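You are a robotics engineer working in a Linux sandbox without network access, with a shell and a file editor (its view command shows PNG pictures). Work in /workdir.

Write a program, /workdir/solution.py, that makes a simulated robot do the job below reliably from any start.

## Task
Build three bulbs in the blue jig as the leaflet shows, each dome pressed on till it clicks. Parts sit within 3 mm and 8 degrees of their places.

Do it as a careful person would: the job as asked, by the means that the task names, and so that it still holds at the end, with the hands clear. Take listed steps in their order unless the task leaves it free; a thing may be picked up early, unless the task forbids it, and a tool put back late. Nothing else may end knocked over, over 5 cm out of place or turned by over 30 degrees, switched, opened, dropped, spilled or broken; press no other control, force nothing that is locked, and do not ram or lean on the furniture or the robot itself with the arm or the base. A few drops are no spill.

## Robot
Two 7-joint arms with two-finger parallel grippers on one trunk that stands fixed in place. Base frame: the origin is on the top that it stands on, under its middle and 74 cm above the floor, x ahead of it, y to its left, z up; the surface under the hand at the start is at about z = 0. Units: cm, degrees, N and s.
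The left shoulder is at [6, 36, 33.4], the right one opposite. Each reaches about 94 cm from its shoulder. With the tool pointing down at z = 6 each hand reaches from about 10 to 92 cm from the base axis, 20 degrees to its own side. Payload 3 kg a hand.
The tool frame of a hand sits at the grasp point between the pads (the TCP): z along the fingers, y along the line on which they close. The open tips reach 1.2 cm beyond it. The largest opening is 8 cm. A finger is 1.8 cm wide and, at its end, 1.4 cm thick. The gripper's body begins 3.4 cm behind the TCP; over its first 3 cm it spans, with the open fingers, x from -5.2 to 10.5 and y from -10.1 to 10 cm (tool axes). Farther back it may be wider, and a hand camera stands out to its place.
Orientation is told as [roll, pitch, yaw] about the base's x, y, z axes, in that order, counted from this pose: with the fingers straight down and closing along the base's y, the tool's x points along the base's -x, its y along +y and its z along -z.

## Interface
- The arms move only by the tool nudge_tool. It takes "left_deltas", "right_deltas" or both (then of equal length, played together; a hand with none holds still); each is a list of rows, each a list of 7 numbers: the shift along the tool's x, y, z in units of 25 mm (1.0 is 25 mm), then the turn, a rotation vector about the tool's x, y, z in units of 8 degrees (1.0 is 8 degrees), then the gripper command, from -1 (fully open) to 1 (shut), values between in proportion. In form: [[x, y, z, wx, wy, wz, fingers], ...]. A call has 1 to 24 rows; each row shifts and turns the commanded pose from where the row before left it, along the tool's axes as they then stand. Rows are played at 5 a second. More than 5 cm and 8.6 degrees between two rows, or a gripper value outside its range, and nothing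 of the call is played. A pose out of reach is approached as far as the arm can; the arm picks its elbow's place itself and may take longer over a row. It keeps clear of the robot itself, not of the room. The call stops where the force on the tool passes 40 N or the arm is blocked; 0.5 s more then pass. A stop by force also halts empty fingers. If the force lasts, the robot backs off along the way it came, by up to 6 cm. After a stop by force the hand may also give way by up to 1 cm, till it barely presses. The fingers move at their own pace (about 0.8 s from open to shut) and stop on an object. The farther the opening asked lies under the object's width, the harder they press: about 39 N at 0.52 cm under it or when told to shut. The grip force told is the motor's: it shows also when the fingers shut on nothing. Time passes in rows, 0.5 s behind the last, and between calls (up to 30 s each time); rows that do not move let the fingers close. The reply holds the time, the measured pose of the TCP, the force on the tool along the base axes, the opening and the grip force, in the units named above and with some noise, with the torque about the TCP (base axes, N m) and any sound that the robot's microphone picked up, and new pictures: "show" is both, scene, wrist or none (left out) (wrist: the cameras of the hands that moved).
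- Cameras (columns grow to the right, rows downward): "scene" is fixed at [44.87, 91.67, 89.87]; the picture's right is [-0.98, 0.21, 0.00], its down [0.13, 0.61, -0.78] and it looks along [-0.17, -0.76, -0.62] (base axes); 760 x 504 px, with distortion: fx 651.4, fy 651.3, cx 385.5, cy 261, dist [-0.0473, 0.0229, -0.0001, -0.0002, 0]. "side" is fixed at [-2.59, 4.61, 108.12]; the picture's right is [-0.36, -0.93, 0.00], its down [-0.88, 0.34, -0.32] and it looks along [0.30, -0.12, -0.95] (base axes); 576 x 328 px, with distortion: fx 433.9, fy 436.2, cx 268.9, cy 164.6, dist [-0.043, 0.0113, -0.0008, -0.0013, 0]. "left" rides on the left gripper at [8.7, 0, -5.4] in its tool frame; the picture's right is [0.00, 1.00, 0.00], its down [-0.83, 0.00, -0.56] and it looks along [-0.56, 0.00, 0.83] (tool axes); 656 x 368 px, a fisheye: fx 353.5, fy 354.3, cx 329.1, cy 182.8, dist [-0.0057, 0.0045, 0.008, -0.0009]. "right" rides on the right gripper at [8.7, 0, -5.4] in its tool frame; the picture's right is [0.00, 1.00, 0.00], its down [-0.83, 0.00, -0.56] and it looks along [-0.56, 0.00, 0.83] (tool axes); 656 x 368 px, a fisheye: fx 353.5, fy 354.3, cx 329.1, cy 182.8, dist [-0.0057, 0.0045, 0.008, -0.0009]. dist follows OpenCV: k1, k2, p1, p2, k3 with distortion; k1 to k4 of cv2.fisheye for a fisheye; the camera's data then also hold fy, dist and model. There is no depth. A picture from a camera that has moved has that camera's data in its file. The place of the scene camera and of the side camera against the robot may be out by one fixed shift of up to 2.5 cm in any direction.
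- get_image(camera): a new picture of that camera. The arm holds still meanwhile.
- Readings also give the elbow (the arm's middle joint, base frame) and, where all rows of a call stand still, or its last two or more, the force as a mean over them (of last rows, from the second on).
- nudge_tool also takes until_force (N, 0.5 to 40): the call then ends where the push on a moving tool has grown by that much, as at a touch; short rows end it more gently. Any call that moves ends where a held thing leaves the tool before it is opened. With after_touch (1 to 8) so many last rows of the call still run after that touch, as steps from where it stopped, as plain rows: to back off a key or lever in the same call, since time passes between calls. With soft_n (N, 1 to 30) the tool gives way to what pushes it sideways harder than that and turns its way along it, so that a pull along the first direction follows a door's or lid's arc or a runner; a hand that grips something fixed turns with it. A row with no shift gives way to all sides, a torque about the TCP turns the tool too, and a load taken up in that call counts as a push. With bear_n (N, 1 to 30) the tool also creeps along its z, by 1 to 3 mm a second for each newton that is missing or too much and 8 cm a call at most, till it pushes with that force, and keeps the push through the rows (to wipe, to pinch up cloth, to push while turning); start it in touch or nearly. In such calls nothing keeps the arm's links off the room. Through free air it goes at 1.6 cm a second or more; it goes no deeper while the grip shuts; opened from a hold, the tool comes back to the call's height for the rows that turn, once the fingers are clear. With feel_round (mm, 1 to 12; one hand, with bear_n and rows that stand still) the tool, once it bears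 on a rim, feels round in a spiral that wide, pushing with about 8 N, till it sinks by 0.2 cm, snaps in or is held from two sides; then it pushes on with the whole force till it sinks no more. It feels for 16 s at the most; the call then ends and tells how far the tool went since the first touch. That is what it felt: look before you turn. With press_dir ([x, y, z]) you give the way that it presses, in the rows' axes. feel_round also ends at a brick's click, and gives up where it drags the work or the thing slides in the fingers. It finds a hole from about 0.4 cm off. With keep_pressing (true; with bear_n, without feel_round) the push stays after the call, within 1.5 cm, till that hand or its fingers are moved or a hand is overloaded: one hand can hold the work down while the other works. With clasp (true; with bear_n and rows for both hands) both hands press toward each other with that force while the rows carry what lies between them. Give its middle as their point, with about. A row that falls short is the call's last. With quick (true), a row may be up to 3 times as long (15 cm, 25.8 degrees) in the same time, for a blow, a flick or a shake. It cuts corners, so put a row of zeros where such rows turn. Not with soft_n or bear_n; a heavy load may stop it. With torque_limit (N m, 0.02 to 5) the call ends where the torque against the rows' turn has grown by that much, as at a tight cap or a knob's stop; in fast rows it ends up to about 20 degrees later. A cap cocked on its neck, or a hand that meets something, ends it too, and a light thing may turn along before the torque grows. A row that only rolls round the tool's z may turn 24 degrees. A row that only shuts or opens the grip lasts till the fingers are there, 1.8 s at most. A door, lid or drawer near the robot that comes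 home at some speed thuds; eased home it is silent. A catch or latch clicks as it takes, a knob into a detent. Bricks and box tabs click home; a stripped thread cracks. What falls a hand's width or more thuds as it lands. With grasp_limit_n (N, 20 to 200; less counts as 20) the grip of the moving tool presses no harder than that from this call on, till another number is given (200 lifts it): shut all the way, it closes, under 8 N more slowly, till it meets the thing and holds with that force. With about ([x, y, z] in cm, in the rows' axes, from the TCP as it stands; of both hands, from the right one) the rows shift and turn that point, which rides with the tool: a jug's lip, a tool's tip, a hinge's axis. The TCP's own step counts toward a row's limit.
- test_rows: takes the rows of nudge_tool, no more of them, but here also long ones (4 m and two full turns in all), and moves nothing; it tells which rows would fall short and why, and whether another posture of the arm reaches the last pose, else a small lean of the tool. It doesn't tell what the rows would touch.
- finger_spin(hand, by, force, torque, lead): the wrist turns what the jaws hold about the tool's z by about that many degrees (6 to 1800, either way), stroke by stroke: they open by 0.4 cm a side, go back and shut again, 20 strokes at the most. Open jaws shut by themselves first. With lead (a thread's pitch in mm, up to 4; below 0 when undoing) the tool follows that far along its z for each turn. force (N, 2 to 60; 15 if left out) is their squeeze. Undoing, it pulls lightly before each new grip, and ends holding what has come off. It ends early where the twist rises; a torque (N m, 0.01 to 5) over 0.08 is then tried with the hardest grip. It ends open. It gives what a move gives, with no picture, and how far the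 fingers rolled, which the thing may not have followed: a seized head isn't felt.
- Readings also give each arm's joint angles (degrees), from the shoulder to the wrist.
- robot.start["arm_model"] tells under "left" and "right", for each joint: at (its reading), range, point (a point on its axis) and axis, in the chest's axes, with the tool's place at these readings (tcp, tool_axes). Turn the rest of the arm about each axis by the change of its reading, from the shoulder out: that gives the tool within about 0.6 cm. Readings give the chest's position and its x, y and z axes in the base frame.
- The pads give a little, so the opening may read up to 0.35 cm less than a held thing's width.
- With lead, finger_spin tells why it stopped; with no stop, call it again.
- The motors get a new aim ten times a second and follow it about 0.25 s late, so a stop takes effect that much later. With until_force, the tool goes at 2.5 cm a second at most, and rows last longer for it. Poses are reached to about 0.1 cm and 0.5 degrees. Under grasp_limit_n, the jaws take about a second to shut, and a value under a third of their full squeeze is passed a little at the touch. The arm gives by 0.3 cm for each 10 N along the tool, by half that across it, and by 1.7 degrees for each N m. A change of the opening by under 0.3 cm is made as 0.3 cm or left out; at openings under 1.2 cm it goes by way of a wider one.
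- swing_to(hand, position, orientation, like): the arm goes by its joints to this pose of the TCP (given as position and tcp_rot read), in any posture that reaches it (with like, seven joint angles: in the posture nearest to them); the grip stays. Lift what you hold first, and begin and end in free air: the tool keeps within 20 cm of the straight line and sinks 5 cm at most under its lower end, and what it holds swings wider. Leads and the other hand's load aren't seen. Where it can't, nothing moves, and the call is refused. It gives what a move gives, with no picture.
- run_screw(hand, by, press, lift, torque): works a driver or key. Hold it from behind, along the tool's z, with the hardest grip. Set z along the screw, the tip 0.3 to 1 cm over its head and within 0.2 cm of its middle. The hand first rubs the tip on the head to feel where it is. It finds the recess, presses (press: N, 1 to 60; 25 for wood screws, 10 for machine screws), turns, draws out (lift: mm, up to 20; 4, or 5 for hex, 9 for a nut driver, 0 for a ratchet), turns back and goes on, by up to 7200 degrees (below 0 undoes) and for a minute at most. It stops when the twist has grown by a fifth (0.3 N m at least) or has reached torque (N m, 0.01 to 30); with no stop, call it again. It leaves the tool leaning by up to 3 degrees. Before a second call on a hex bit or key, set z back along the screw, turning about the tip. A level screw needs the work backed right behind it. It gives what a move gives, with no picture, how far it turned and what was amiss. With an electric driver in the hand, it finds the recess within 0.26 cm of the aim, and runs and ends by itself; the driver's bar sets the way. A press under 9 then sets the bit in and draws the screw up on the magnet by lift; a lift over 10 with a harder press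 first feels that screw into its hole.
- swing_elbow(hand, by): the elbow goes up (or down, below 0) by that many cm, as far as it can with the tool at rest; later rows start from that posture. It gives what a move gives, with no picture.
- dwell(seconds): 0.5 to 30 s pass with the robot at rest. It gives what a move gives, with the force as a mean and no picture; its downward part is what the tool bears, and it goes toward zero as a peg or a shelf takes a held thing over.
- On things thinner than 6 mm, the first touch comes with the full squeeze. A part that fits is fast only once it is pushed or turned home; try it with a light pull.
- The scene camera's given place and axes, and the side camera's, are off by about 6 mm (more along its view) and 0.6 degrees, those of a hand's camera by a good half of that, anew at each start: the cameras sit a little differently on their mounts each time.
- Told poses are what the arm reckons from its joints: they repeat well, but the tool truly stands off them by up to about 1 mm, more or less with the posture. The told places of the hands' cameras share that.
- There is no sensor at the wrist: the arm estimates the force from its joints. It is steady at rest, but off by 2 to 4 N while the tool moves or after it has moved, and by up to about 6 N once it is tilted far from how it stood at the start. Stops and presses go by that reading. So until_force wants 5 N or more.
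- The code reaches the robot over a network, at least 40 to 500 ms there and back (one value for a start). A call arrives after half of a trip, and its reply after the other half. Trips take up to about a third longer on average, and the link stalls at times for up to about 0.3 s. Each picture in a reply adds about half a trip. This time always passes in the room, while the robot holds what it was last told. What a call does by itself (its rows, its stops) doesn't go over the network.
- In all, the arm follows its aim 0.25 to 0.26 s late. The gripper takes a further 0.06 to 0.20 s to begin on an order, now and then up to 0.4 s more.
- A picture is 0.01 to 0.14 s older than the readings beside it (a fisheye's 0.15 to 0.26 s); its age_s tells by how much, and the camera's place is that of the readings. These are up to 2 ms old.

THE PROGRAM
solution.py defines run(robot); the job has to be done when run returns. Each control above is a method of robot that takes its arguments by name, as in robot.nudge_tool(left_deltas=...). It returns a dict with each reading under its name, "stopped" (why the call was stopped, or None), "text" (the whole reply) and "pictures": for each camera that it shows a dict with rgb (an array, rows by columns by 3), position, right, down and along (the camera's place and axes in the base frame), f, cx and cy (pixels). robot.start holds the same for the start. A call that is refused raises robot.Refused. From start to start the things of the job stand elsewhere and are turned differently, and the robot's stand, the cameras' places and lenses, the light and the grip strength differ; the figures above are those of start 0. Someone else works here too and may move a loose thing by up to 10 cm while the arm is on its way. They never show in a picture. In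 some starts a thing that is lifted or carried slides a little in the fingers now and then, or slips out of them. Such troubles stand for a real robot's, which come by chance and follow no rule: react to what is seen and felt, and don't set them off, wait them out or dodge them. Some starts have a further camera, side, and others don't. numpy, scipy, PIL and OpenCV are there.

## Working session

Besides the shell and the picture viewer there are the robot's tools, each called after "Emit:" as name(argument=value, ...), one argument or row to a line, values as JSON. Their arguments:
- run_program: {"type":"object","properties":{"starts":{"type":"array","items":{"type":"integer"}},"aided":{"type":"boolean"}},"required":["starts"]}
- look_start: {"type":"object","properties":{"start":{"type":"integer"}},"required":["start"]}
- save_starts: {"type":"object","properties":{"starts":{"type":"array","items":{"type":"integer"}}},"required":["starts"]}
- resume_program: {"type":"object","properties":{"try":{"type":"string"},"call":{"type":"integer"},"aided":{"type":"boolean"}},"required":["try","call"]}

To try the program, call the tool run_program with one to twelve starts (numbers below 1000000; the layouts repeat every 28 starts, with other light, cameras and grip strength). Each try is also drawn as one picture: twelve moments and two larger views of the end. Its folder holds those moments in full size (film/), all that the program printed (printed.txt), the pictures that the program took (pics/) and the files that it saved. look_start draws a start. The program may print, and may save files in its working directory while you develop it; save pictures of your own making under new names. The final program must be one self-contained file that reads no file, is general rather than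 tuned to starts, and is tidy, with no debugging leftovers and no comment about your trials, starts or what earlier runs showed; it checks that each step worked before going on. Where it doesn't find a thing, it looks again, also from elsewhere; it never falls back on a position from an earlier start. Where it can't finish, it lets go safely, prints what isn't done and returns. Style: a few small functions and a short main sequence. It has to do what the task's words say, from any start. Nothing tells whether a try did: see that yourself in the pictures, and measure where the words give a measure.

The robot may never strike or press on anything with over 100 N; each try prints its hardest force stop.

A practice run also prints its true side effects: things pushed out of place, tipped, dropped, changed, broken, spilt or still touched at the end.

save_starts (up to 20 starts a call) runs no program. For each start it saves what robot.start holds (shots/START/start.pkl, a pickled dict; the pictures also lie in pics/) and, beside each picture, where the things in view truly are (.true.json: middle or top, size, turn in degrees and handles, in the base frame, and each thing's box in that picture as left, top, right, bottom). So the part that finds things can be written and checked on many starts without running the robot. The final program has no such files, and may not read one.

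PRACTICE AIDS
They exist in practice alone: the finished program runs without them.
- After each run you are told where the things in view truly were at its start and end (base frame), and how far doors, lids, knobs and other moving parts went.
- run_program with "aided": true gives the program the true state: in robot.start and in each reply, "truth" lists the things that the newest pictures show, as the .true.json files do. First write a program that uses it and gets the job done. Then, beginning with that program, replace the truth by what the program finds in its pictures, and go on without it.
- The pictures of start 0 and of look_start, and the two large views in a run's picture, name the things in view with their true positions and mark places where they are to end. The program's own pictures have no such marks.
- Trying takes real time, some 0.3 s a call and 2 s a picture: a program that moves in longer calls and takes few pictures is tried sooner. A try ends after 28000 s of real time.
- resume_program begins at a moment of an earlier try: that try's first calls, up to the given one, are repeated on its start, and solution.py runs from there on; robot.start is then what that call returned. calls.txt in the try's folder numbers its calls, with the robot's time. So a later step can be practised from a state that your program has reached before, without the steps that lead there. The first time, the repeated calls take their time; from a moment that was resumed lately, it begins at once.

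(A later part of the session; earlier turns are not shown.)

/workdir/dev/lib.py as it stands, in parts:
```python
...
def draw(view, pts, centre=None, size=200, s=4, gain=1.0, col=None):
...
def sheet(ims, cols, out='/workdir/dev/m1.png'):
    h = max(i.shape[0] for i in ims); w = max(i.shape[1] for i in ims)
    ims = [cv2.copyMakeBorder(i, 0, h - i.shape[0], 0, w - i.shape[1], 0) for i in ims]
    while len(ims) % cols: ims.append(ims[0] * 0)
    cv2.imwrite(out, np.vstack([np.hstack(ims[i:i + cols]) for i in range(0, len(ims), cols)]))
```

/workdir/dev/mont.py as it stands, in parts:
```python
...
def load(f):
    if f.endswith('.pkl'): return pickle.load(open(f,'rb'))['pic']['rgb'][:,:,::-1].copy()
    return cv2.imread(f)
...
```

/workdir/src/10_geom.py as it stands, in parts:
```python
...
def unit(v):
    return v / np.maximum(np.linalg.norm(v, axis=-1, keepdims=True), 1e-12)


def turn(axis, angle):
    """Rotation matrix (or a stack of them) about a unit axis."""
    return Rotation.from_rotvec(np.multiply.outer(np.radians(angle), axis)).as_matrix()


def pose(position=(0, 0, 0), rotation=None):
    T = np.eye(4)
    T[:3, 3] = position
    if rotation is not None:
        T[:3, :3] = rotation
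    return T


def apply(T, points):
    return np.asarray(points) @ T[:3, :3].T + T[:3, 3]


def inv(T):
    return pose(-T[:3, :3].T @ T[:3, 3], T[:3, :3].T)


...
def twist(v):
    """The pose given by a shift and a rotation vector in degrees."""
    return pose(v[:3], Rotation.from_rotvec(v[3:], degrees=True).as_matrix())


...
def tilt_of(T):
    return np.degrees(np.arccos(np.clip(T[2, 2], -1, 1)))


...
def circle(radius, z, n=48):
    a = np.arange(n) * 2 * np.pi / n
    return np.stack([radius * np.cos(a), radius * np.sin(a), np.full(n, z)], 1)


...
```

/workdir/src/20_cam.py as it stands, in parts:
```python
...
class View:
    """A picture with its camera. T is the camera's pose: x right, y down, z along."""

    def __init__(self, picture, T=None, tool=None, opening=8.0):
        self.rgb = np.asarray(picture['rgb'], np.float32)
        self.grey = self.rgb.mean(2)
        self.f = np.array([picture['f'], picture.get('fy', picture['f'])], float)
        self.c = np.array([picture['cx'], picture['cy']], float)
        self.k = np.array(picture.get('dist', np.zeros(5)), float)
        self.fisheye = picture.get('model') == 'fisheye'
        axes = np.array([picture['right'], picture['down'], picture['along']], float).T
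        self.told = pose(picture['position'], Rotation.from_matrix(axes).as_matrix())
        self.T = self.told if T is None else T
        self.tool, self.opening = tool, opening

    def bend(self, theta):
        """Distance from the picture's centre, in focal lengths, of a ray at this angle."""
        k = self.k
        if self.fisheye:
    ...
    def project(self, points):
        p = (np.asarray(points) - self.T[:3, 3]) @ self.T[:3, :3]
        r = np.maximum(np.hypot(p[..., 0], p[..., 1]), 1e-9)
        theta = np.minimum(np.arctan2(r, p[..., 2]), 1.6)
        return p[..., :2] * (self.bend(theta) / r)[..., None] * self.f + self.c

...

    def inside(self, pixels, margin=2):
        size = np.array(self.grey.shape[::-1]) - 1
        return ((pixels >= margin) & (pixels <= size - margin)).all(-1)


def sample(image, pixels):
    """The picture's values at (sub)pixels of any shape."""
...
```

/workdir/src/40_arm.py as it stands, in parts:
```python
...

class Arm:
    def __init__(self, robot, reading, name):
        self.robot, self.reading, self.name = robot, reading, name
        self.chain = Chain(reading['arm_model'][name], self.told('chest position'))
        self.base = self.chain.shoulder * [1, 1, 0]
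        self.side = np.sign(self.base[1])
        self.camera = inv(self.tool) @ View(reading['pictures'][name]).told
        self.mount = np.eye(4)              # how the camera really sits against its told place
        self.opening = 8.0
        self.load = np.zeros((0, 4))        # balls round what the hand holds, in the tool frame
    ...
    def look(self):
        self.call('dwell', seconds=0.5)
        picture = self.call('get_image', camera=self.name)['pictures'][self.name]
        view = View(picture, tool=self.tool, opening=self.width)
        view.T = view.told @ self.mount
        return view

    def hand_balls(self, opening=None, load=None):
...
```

View /workdir/dev/m1.png

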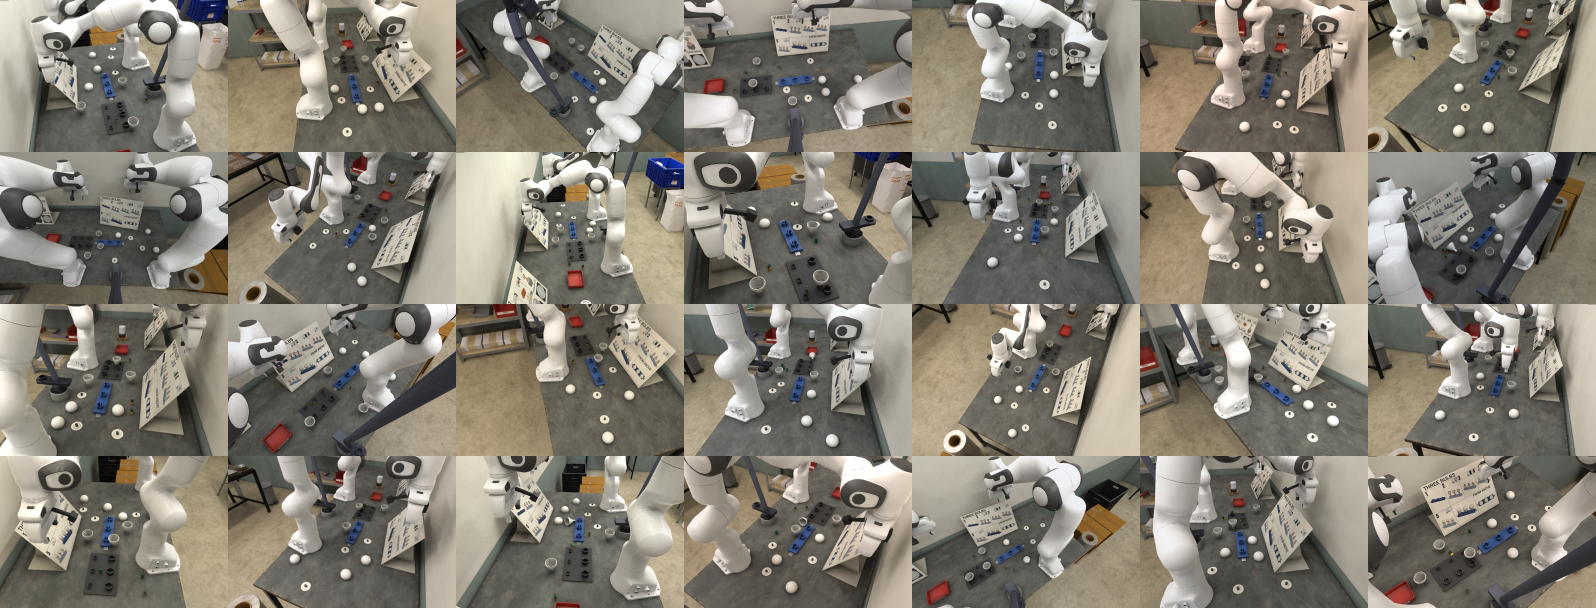

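```bash
cd /workdir
cat dev/meas.py dev/m_jig.py; ls runs/006_start0/*.pkl runs/005_start0/*.pkl | xargs -n1 basename | tr '\n' ' '; cd runs/006_start0; python3 ../../dev/mont.py b_hover.pkl d_pre.pkl d_hover.pkl p_hover.pkl m_hover.pkl m_done.pkl -r -c 3 -o ../../dev/m2.png
```

```text
exec(open('/workdir/dev/lib.py').read())
GREY = np.ones(3) / 3; BLUE = np.array([-0.7, -0.3, 1.0])
def ring(c, r, z, sign, n=40, keep=None):
    p = circle(r, z, n); out = unit(p * [1, 1, 0]); e = np.stack([p + c, np.cross(Z, out), sign * out], 1)
    return e if keep is None else e[keep(out)]
def line(a, b, bright, n=12):
    a, b = np.array(a, float), np.array(b, float); s = (np.arange(n) + .5) / n
    return np.stack([a + s[:, None] * (b - a), np.tile(unit(b - a), (n, 1)), np.tile(bright, (n, 1))], 1)
def search(view, E, ch, reach):
    px = view.project(E[:, 0]); t = unit(view.project(E[:, 0] + .01 * E[:, 1]) - px); n = t[:, ::-1] * [1, -1]
    n *= np.sign(((view.project(E[:, 0] + .01 * E[:, 2]) - px) * n).sum(1))[:, None]
    s = np.arange(-reach - 1, reach + 1.01, .5)
    prof = sum(sample(view.rgb, px[:, None] + s[:, None] * n[:, None] + k * t[:, None]) for k in (-1, 0, 1)) @ ch / 3
    g = ndimage.gaussian_filter1d(prof, 1.2, 1, order=1)[:, 1:-1] * 2
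    i = np.clip(g.argmax(1), 1, g.shape[1] - 2); k = np.arange(len(i))
    a, b, c = g[k, i - 1], g[k, i], g[k, i + 1]
    off = s[1:-1][i] + .25 * (a - c) / np.minimum(a - 2 * b + c, -1e-6)
    ok = (b > 2) & (b >= a) & (b >= c) & view.inside(px, 4)
    return px + off[:, None] * n, n, ok
def fit(items, x0, sig, reaches=(12, 8, 5, 3, 2, 2)):
    """items(x) -> list of (view, camT, E world, channel)"""
    x = np.array(x0, float)
    for reach in reaches:
        obs = []
        for v, T, E, ch in items(x, x):
            v.T = T; obs.append(search(v, E, ch, reach))
        xr = x.copy()
        def res(x):
            out = []
            for (v, T, E, ch), (e, n, ok) in zip(items(x, xr), obs):
                v.T = T; out.append(((v.project(E[:, 0]) - e) * n).sum(1)[ok])
            return np.concatenate(out + [.3 * (x - x0) / sig])
        r = least_squares(res, x, loss='cauchy', f_scale=max(.3, reach / 6), max_nfev=15); x = r.x
    print('n', len(r.fun), 'mad', np.median(np.abs(r.fun)))
    return x, obs
def world(T, E): return np.stack([apply(T, E[:, 0]), E[:, 1] @ T[:3, :3].T, E[:, 2] @ T[:3, :3].T], 1)
exec(open('/workdir/dev/meas.py').read())
V = [(loadview(f'runs/004_start0/jr{i}.pkl'), 0) for i in range(5)] + [(loadview(f'runs/003_start0/jig{i}.pkl'), 0) for i in range(2)] + [(loadview(f'runs/004_start0/jl{i}.pkl'), 1) for i in range(3)]
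v = V[5][0]; print(v.on_level([[656-324, 368-185],[656-206,368-185],[656-441,368-185]], 3), v.on_level([[656-169,368-150],[656-479,368-225]],1.2))
def items(x, xr):
    out = []
    J = pose([x[0], x[1], 0], turn(Z, x[2])); L, W, H, P, RO, RZ, RI, RIZ = x[3:11]
    Jr = pose([xr[0], xr[1], 0], turn(Z, xr[2]))
    for v, k in V:
        T = v.told @ twist(x[11 + 6 * k:17 + 6 * k]); c = apply(inv(Jr), v.told[:3, 3])
        E = []
        for sg in (1, -1):
            if c[1] * sg < 2.8: E.append(line([-L, sg * W, H], [L, sg * W, H], -sg * Y, 40)[np.abs(wrap((np.arange(40) + .5) / 40 * 24 - 12 + 2 * c[0] * 0, 9)) > 2.6])
            else: E.append(line([-L, sg * W, 0], [L, sg * W, 0], -sg * Y, 30))
            if c[0] * sg < 11:
                for a in (1, -1): E.append(line([sg * L, a * 1.5, H], [sg * L, a * W, H], -sg * X, 5))
        out.append((v, T, world(J, np.concatenate(E)), BLUE))
        E = []
        for i in (-1, 0, 1):
            d = unit((c - [9 * i, 0, 0]) * [1, 1, 0])
            E.append(ring(X * P * i, RO, RZ, -1, keep=lambda o: (np.abs(o[:, 1]) > .4) & (o @ d > .3)))
            E.append(ring(X * P * i, RI, RIZ, 1, keep=lambda o: (np.abs(o[:, 1]) > .4) & (o @ d < -.3)))
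        out.append((v, T, world(J, np.concatenate(E)), Z))
    return out
x0 = np.array([29, -12.8, 90, 12, 2.9, 1.2, 9, 1.8, 3, 1.15, 2.8] + [0] * 12, float)
x, obs = fit(items, x0, np.array([9] * 11 + [.4, .4, .4, .5, .5, .5] * 2))
print(x[:11].round(3), x[11:17], x[17:]); np.save('dev/cal0.npy', x)
it = items(x, x); ims = []
for i in (1, 3, 4, 7):
    it[2 * i][0].T = it[2 * i][1]; ims.append(draw(it[2 * i][0], [it[2 * i][2][:, 0], it[2 * i + 1][2][:, 0]], size=(400, 300), s=2, gain=1.4))
sheet(ims, 2)
b_at.pkl b_done.pkl b_held.pkl b_hover.pkl b_pre.pkl d_at.pkl d_done.pkl d_held.pkl d_hover.pkl d_low.pkl d_pre.pkl m_at.pkl m_done.pkl m_held.pkl m_hover.pkl m_pre.pkl m_set.pkl p_at.pkl p_done.pkl p_held.pkl p_hover.pkl p_pre.pkl b_at.pkl b_done.pkl b_held.pkl b_hover.pkl b_pre.pkl d_done.pkl d_hover.pkl d_in.pkl d_open.pkl m_at.pkl m_done.pkl m_held.pkl m_hover.pkl m_in.pkl m_pr12.pkl m_pr20.pkl m_pr30.pkl m_pr6.pkl m_pre.pkl m_set.pkl p_at.pkl p_done.pkl p_held.pkl p_hover.pkl p_in.pkl p_low.pkl p_pre.pkl Traceback (most recent call last):
  File "/workdir/runs/006_start0/../../dev/mont.py", line 21, in <module>
    a=a.parse_args(); mont(a.files,a.o,a.c,a.s,a.r,a.crop)
                      ~~~~^^^^^^^^^^^^^^^^^^^^^^^^^^^^^^^^
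  File "/workdir/runs/006_start0/../../dev/mont.py", line 8, in mont
    im=load(f)
  File "/workdir/runs/006_start0/../../dev/mont.py", line 3, in load
    if f.endswith('.pkl'): return pickle.load(open(f,'rb'))['pic']['rgb'][:,:,::-1].copy()
                                              ~~~~^^^^^^^^
FileNotFoundError: [Errno 2] No such file or directory: 'd_pre.pkl'
```

View /workdir/dev/m2.png

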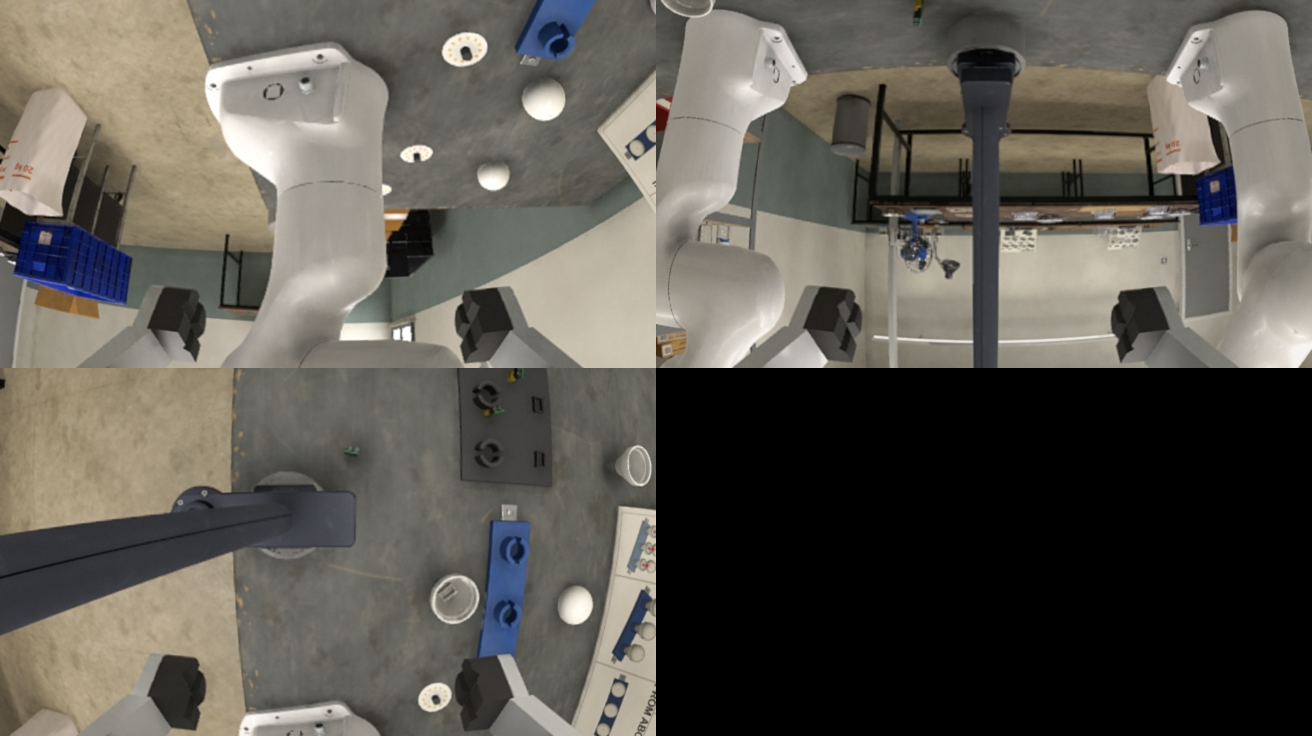

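```bash
cd /workdir/runs/006_start0; python3 ../../dev/mont.py b_pre.pkl b_hover.pkl ../005_start0/d_pre.pkl d_hover.pkl p_hover.pkl m_hover.pkl d_done.pkl p_done.pkl m_done.pkl -r -c 3 -o ../../dev/m2.png
```

```text
(no output)
```

View /workdir/dev/m2.png

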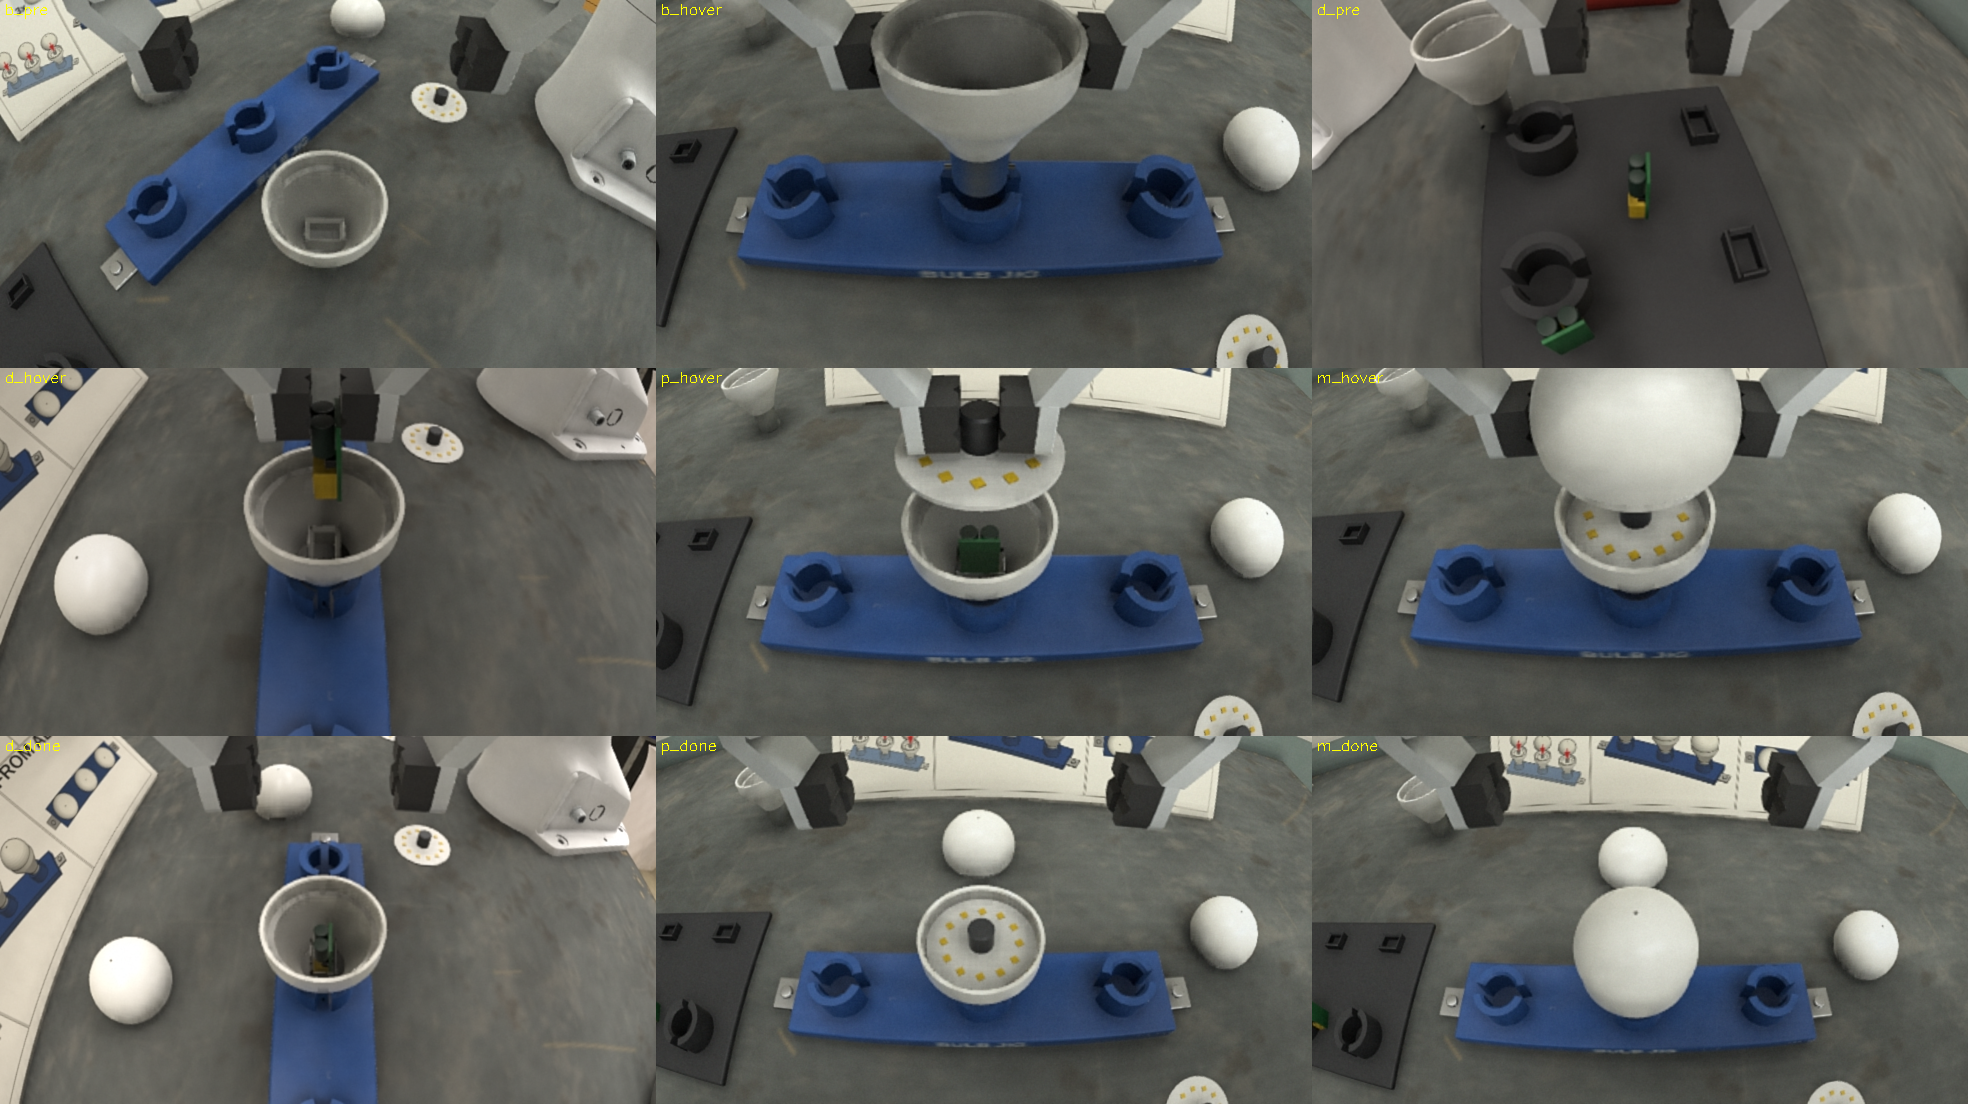

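```bash
cd /workdir; python3 - <<'EOF'
s=open('src/20_cam.py').read()
s=s.replace('''    def __init__(self, picture, T=None, tool=None, opening=8.0):
        self.rgb = np.asarray(picture['rgb'], np.float32)
        self.grey = self.rgb.mean(2)
''','''    def __init__(self, picture):
        rgb = np.asarray(picture['rgb'], np.float32) + 1
        cast = np.median((rgb / rgb.mean(2, keepdims=True))[::4, ::4], (0, 1))
        self.rgb = rgb / cast * (80 / np.median(rgb[::4, ::4]))     # the top comes out a grey of about 80
        self.grey = self.rgb.mean(2)
        self.hidden = np.zeros(self.grey.shape, np.uint8)
''')
s=s.replace('''        self.T = self.told if T is None else T
        self.tool, self.opening = tool, opening
''','''        self.T = self.told

    @property
    def eye(self):
        return self.T[:3, 3]
''')
s=s.replace('''    def inside(self, pixels, margin=2):
        size = np.array(self.grey.shape[::-1]) - 1
        return ((pixels >= margin) & (pixels <= size - margin)).all(-1)
''','''    def hide(self, points):
        """Marks the part of the picture that a thing with these corners covers."""
        pixels = np.clip(self.project(points), -500, 1500).round().astype(np.int32)
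        cv2.fillConvexPoly(self.hidden, cv2.convexHull(pixels), 1)

    def shows(self, pixels):
        x, y = np.moveaxis(np.round(pixels).astype(int), -1, 0)
        rows, columns = self.hidden.shape
        inside = (x > 1) & (x < columns - 2) & (y > 1) & (y < rows - 2)
        return inside & (self.hidden[y * inside, x * inside] == 0)

    def tint(self, weights):
        """How strongly each pixel leans to a colour, whatever its brightness."""
        smooth = cv2.GaussianBlur(self.rgb, (0, 0), 0.8)
        return smooth @ np.array(weights, np.float32) / (smooth.sum(2) + 40)
''')
open('src/20_cam.py','w').write(s)
s=open('src/40_arm.py').read()
s=s.replace('''        view = View(picture, tool=self.tool, opening=self.width)
        view.T = view.told @ self.mount
        return view
''','''        view = View(picture)
        view.T = view.told @ self.mount
        hide_fingers(view, self.tool, self.width)
        return view
''')
s=s.replace('''class Arm:
''','''def hide_fingers(view, tool, opening):
    for section in ([(-0.25, 1.4), (1.6, 1.4), (-0.25, -1.0), (1.9, -0.5)],
                    [(0, -0.5), (1.8, -0.3), (2.9, -2.0), (2.9, -3.4), (0.6, -3.4)]):
        corners = np.array([(x, opening / 2 + y, z) for y, z in section for x in (-1.15, 1.15)])
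        for side in (1, -1):
            view.hide(apply(tool, corners * [1, side, 1]))


class Arm:
''')
open('src/40_arm.py','w').write(s)
EOF
cat > src/50_edges.py <<'EOF'
# ---------------------------------------------------------------- fitting outlines to pictures
# A shape is a function of the eye's place in the thing's frame. It gives the edges that can be seen
# from there as rows of [point, direction across the edge toward its brighter side].

def edge(points, tangents, brighter, eye):
    across = unit(np.cross(tangents, points - eye))
    return np.stack([points, across * np.sign((across * brighter).sum(1))[:, None]], 1)


def hoop(radius, z, brighter, eye, n=48, centre=0.0):
    """A level circle, brighter on its outside (1) or its inside (-1)."""
    out = circle(1.0, 0.0, n)
    return edge(centre + radius * out + z * Z, out[:, [1, 0, 2]] * [-1, 1, 0], brighter * out, eye)


def line(a, b, brighter, eye, n):
    a, b = np.array(a, float), np.array(b, float)
    return edge(a + np.outer((np.arange(n) + 0.5) / n, b - a), b - a, brighter, eye)


def lathe_outline(profile, eye, n=48):
    """The outline of a bright, convex, turned thing, given its (r, z) corners from bottom to top."""
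    steps = np.diff(profile, axis=0)
    normals = unit(steps[:, ::-1] * [1, -1])
    out = circle(1.0, 0.0, n)
    rest = normals[:, 1] * eye[2] - (normals * profile[:-1]).sum(1)
    facing = np.outer(normals[:, 0], out @ eye) + rest[:, None] > 0
    k, a = np.nonzero(facing[:-1] != facing[1:])
    outward = normals[k] + normals[k + 1]
    edges = [edge(profile[k + 1, :1] * out[a] + profile[k + 1, 1:] * Z, out[a][:, [1, 0, 2]] * [-1, 1, 0],
                  -outward[:, :1] * out[a] - outward[:, 1:] * Z, eye)]
    cosines = -rest / np.where(normals[:, 0] > 0, normals[:, 0] * np.hypot(*eye[:2]) + 1e-9, np.nan)
    for k in np.flatnonzero(np.abs(cosines) < 1):
        count = max(round(np.linalg.norm(steps[k]) * n / 18), 1)
        along = profile[k] + np.outer((np.arange(count) + 0.5) / count, steps[k])
        for angle in np.arctan2(eye[1], eye[0]) + np.arccos(cosines[k]) * np.array([-1, 1]):
            plane = np.array([[np.cos(angle), np.sin(angle), 0], Z])
            edges.append(np.stack([along @ plane, np.tile(-normals[k] @ plane, (count, 1))], 1))
    return np.concatenate(edges)


def passes(edges, eye, z, centre=0.0):
    """How far from the axis the lines of sight to the edges cross the height z."""
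    points = edges[:, 0]
    crossing = points + (eye - points) * ((z - points[:, 2]) / (eye[2] - points[:, 2]))[:, None]
    return np.linalg.norm((crossing - centre)[:, :2], axis=1)


def find_edges(view, image, edges, T, reach):
    """Looks for each edge within reach (pixels) of where the pose T in the camera's frame puts it.

    Gives the normal of the plane of sight through it, whether it is in view and whether it was found."""
    points, across = apply(T, edges[:, 0]), edges[:, 1] @ T[:3, :3].T
    pixel = np.linalg.norm(points, axis=1, keepdims=True) / view.f[0]
    sideways = np.cross(unit(points), across)
    offsets = np.arange(-reach - 1.5, reach + 1.6, 0.5)
    spots = points[:, None, None] + pixel[:, None, None] * (
        offsets[:, None, None] * across[:, None, None] + np.array([[-1.0], [0], [1]]) * sideways[:, None, None])
    pixels = view.project(apply(view.T, spots))
    slope = 2 * ndimage.gaussian_filter1d(sample(image, pixels).mean(2), 1.2, 1, order=1)
    before, here, after = slope[:, 2:-4], slope[:, 3:-3], slope[:, 4:-2]
    peaks = here * (here >= before) * (here > after) * view.shows(pixels[:, 3:-3, 1])
    rows = np.arange(len(edges))
    best = (peaks * np.exp(-0.5 * (offsets[3:-3] / reach) ** 2)).argmax(1)
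    a, b, c = before[rows, best], here[rows, best], after[rows, best]
    shift = offsets[3:-3][best] + np.clip(0.25 * (a - c) / np.minimum(a - 2 * b + c, -1e-6), -0.5, 0.5)
    normals = unit(np.cross(sideways, points + shift[:, None] * pixel * across))
    shown = view.shows(pixels[:, len(offsets) // 2, 1])
    return normals, shown, shown & (peaks[rows, best] > 3)


def fit_edges(sights, places, spread, reaches):
    """Fits parameters x, which are expected within spread of 0, to the pictures.

    sights lists (view, image, shape); places(x) gives the pose of each shape in its camera's frame.
    Returns x, the share of the edges in view that match, and the share of the edges in view."""
    spread = np.array(spread, float)
    x = np.zeros(len(spread))
    for reach in reaches:
        seen = []
        for (view, image, shape), T in zip(sights, places(x)):
            edges = shape(inv(T)[:3, 3])
            normals, shown, found = find_edges(view, image, edges, T, reach)
            seen.append((edges[found, 0], normals[found] * view.f[0], shown))

        def misses(x):
            return np.concatenate([(unit(apply(T, points)) * normals).sum(1)
                                   for (points, normals, _), T in zip(seen, places(x))])

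        start = misses(x)
        slopes = np.stack([(misses(x + 1e-3 * step) - start) * 1e3 for step in np.diag(spread)], 1)
        left = start
        for tolerance in np.geomspace(reach, max(reach / 5, 0.4), 4):
            weighted = slopes.T / (1 + (left / tolerance) ** 2) / 0.8 ** 2
            step = -np.linalg.solve(weighted @ slopes + np.eye(len(x)), weighted @ start + x / spread)
            left = start + slopes @ step
        x = x + step * spread
    shown = np.concatenate([s for _, _, s in seen])
    return x, (np.abs(left) < 1).sum() / max(shown.sum(), 1), shown.mean()


def fit_pose(view, shape, T, spread, reaches=(5, 3, 2), image=None, pivot=0.0):
    """The pose near T at which the shape fits best; spread is along and about the base's axes."""
    centre = pose(apply(T, pivot * Z))
    to_camera, rest = inv(view.T) @ centre, inv(centre) @ T
    x, match, shown = fit_edges([(view, view.grey if image is None else image, shape)],
                                lambda x: [to_camera @ twist(x) @ rest], spread, reaches)
    return centre @ twist(x) @ rest, match, shown
EOF
cat > src/55_shapes.py <<'EOF'
# ---------------------------------------------------------------- what the things look like

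PITCH = 8.8             # between the jig's sockets
BLUE = np.float32([-0.7, -0.3, 1.0])

BODY_PROFILE = np.array([(0, 2.2), (1.15, 2.2), (2.85, 5.6), (2.85, 6.8), (0, 6.8)])
PLATE_PROFILE = np.array([(0, 0), (2.55, 0), (2.55, 0.15), (0, 0.15)])
KNOB_PROFILE = np.array([(0, 0.15), (0.6, 0.15), (0.6, 1.4), (0, 1.4)])
DOME_PROFILE = np.array([(0, 0), (2.55, 0)] + [(2.95 * np.cos(a), 1.15 + 2.95 * np.sin(a))
                                               for a in np.radians(np.linspace(-12, 90, 18))])


def body_edges(eye):
    outline = lathe_outline(BODY_PROFILE, eye)
    return np.concatenate([outline, hoop(2.62, 6.8, 1, eye, 36)]) if eye[2] > 8.5 else outline


def plate_edges(eye):
    disc = lathe_outline(PLATE_PROFILE, eye)
    if eye[2] < 0:
        return disc
    return np.concatenate([disc[passes(disc, eye, 1.4) > 0.7], lathe_outline(KNOB_PROFILE, eye, 24) * [[1], [-1]]])


def dome_edges(eye):
    return lathe_outline(DOME_PROFILE, eye)


def jig_outline(eye):
    """The long sides of the jig's plate, and its ends beside the clamps; blue counts as bright."""
    edges = []
    for side in (1, -1):
        z = 1.1 if eye[1] * side < 2.97 else 0.0
        edges.append(line([-12.45, side * 2.97, z], [12.45, side * 2.97, z], -side * Y, eye, 40))
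        z = 1.1 if eye[0] * side < 12.45 else 0.0
        edges += [line([side * 12.45, y * 1.5, z], [side * 12.45, y * 2.9, z], -side * X, eye, 4) for y in (1, -1)]
    edges = np.concatenate(edges)
    return edges[np.min([passes(edges, eye, z, i * PITCH * X) for i in (-1, 0, 1) for z in (2, 3.1)], 0) > 2]


def jig_rings(eye):
    """The near outer and the far inner edges of the sockets' lit tops."""
    edges = []
    for centre in np.outer([-1, 0, 1], PITCH * X):
        out = circle(1.0, 0.0, 40)
        toward, unslotted = out @ unit((eye - centre) * [1, 1, 0]), np.abs(out[:, 1]) > 0.4
        edges += [hoop(1.8, 3.1, -1, eye, 40, centre)[unslotted & (toward > 0.3)],
                  hoop(1.13, 2.88, 1, eye, 40, centre)[unslotted & (toward < -0.3)]]
    return np.concatenate(edges)
EOF
cat >> dev/lib.py <<'EOF'
def mkview(d, off=None):
    v = View(d['pic']); v.tool = pose(d['p'], d['R']); v.d = d
    if off is not None: v.T = v.told @ twist(off)
    if 'w' in d: hide_fingers(v, v.tool, d['w'])
    return v
def loadview(f, off=None): return mkview(pickle.load(open(f, 'rb')), off)
def show_edges(v, shape, T, size=260, s=2.5, gain=1.0, centre=None):
    e = shape(apply(inv(T), v.eye)); P = apply(T, e[:, 0]); ok = v.shows(v.project(P))
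    return draw(v, [P[~ok], P[ok]], size=size, s=s, gain=gain, centre=centre)
EOF
cat > dev/t_fit.py <<'EOF'
exec(open('/workdir/dev/lib.py').read())
cal=np.load('dev/cal0.npy'); off=cal[11:17]
ims=[]
def T_(t): return pose([*t['centre'][:2],t['foot_top_z'][0]],turn(Z,t['yaw']))
for f,name,shape,piv in [('b_pre','bulb body',body_edges,4),('p_pre','diode plate',plate_edges,0),('m_pre','opal dome',dome_edges,1.15),('b_hover','bulb body',body_edges,4),('p_hover','diode plate',plate_edges,0),('m_hover','opal dome',dome_edges,1.15),('d_hover','bulb body',body_edges,4),('m_hover','bulb body',body_edges,4)]:
    v=loadview(f'runs/006_start0/{f}.pkl',off)
    tr=v.d['truth']; tr=tr['things'] if isinstance(tr,dict) else tr
    t=min([t for t in tr if t['name']==name],key=lambda t:np.linalg.norm(np.array(t['centre'])-v.d['p']))
    t0=time.time(); T,m,sh=fit_pose(v,shape,T_(t),[.5,.5,.5,3,3,.01],(8,5,3,2),pivot=piv)
    print(f,name,t['centre'],t['foot_top_z'],t['tilt'],apply(T,Z*t['size'][2]/2),T[:3,3],'tilt %.1f match %.2f shown %.2f'%(tilt_of(T),m,sh),'%.3f'%(time.time()-t0))
    v.rgb[v.hidden>0]+=[30,0,0]
    ims.append(show_edges(v,shape,T,size=(300,230),s=1.6))
sheet(ims,4)
EOF
python3 dev/t_fit.py
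```

```text
b_pre bulb body [19.4, -9.3, 3.4] [0.0, 6.8] 0 [19.46 -9.36  3.23] [19.51 -9.4  -0.16] tilt 1.1 match 0.98 shown 1.00 0.007
p_pre diode plate [15.1, -62.6, 0.7] [0.0, 1.4] 0 [ 15.07 -62.69   0.49] [ 15.07 -62.69  -0.21] tilt 0.1 match 0.87 shown 1.00 0.007
m_pre opal dome [34.9, -53.4, 2.1] [0.0, 4.1] 0 [ 34.89 -53.4    2.03] [ 34.89 -53.39  -0.02] tilt 0.2 match 1.00 shown 1.00 0.007
b_hover bulb body [29.1, -13.0, 7.2] [3.8, 10.7] 0 [ 29.29 -12.99   7.07] [ 29.42 -12.99   3.68] tilt 2.2 match 0.68 shown 0.45 0.008
p_hover diode plate [29.3, -13.0, 11.7] [11.0, 12.4] 0 [ 29.31 -13.01  11.54] [ 29.33 -13.    10.84] tilt 1.1 match 0.93 shown 0.41 0.007
m_hover opal dome [29.1, -13.0, 12.6] [10.6, 14.7] 0 [ 29.53 -12.99  11.98] [ 29.54 -13.03   9.93] tilt 1.1 match 0.90 shown 0.26 0.008
d_hover bulb body [29.2, -13.0, 4.6] [1.2, 8.0] 0 [ 29.22 -13.5    4.7 ] [ 29.23 -13.6    1.3 ] tilt 1.8 match 0.83 shown 0.75 0.008
m_hover bulb body [29.2, -13.0, 4.6] [1.2, 8.0] 0 [ 29.29 -13.     4.47] [ 29.39 -13.     1.07] tilt 1.6 match 0.59 shown 1.00 0.008
```

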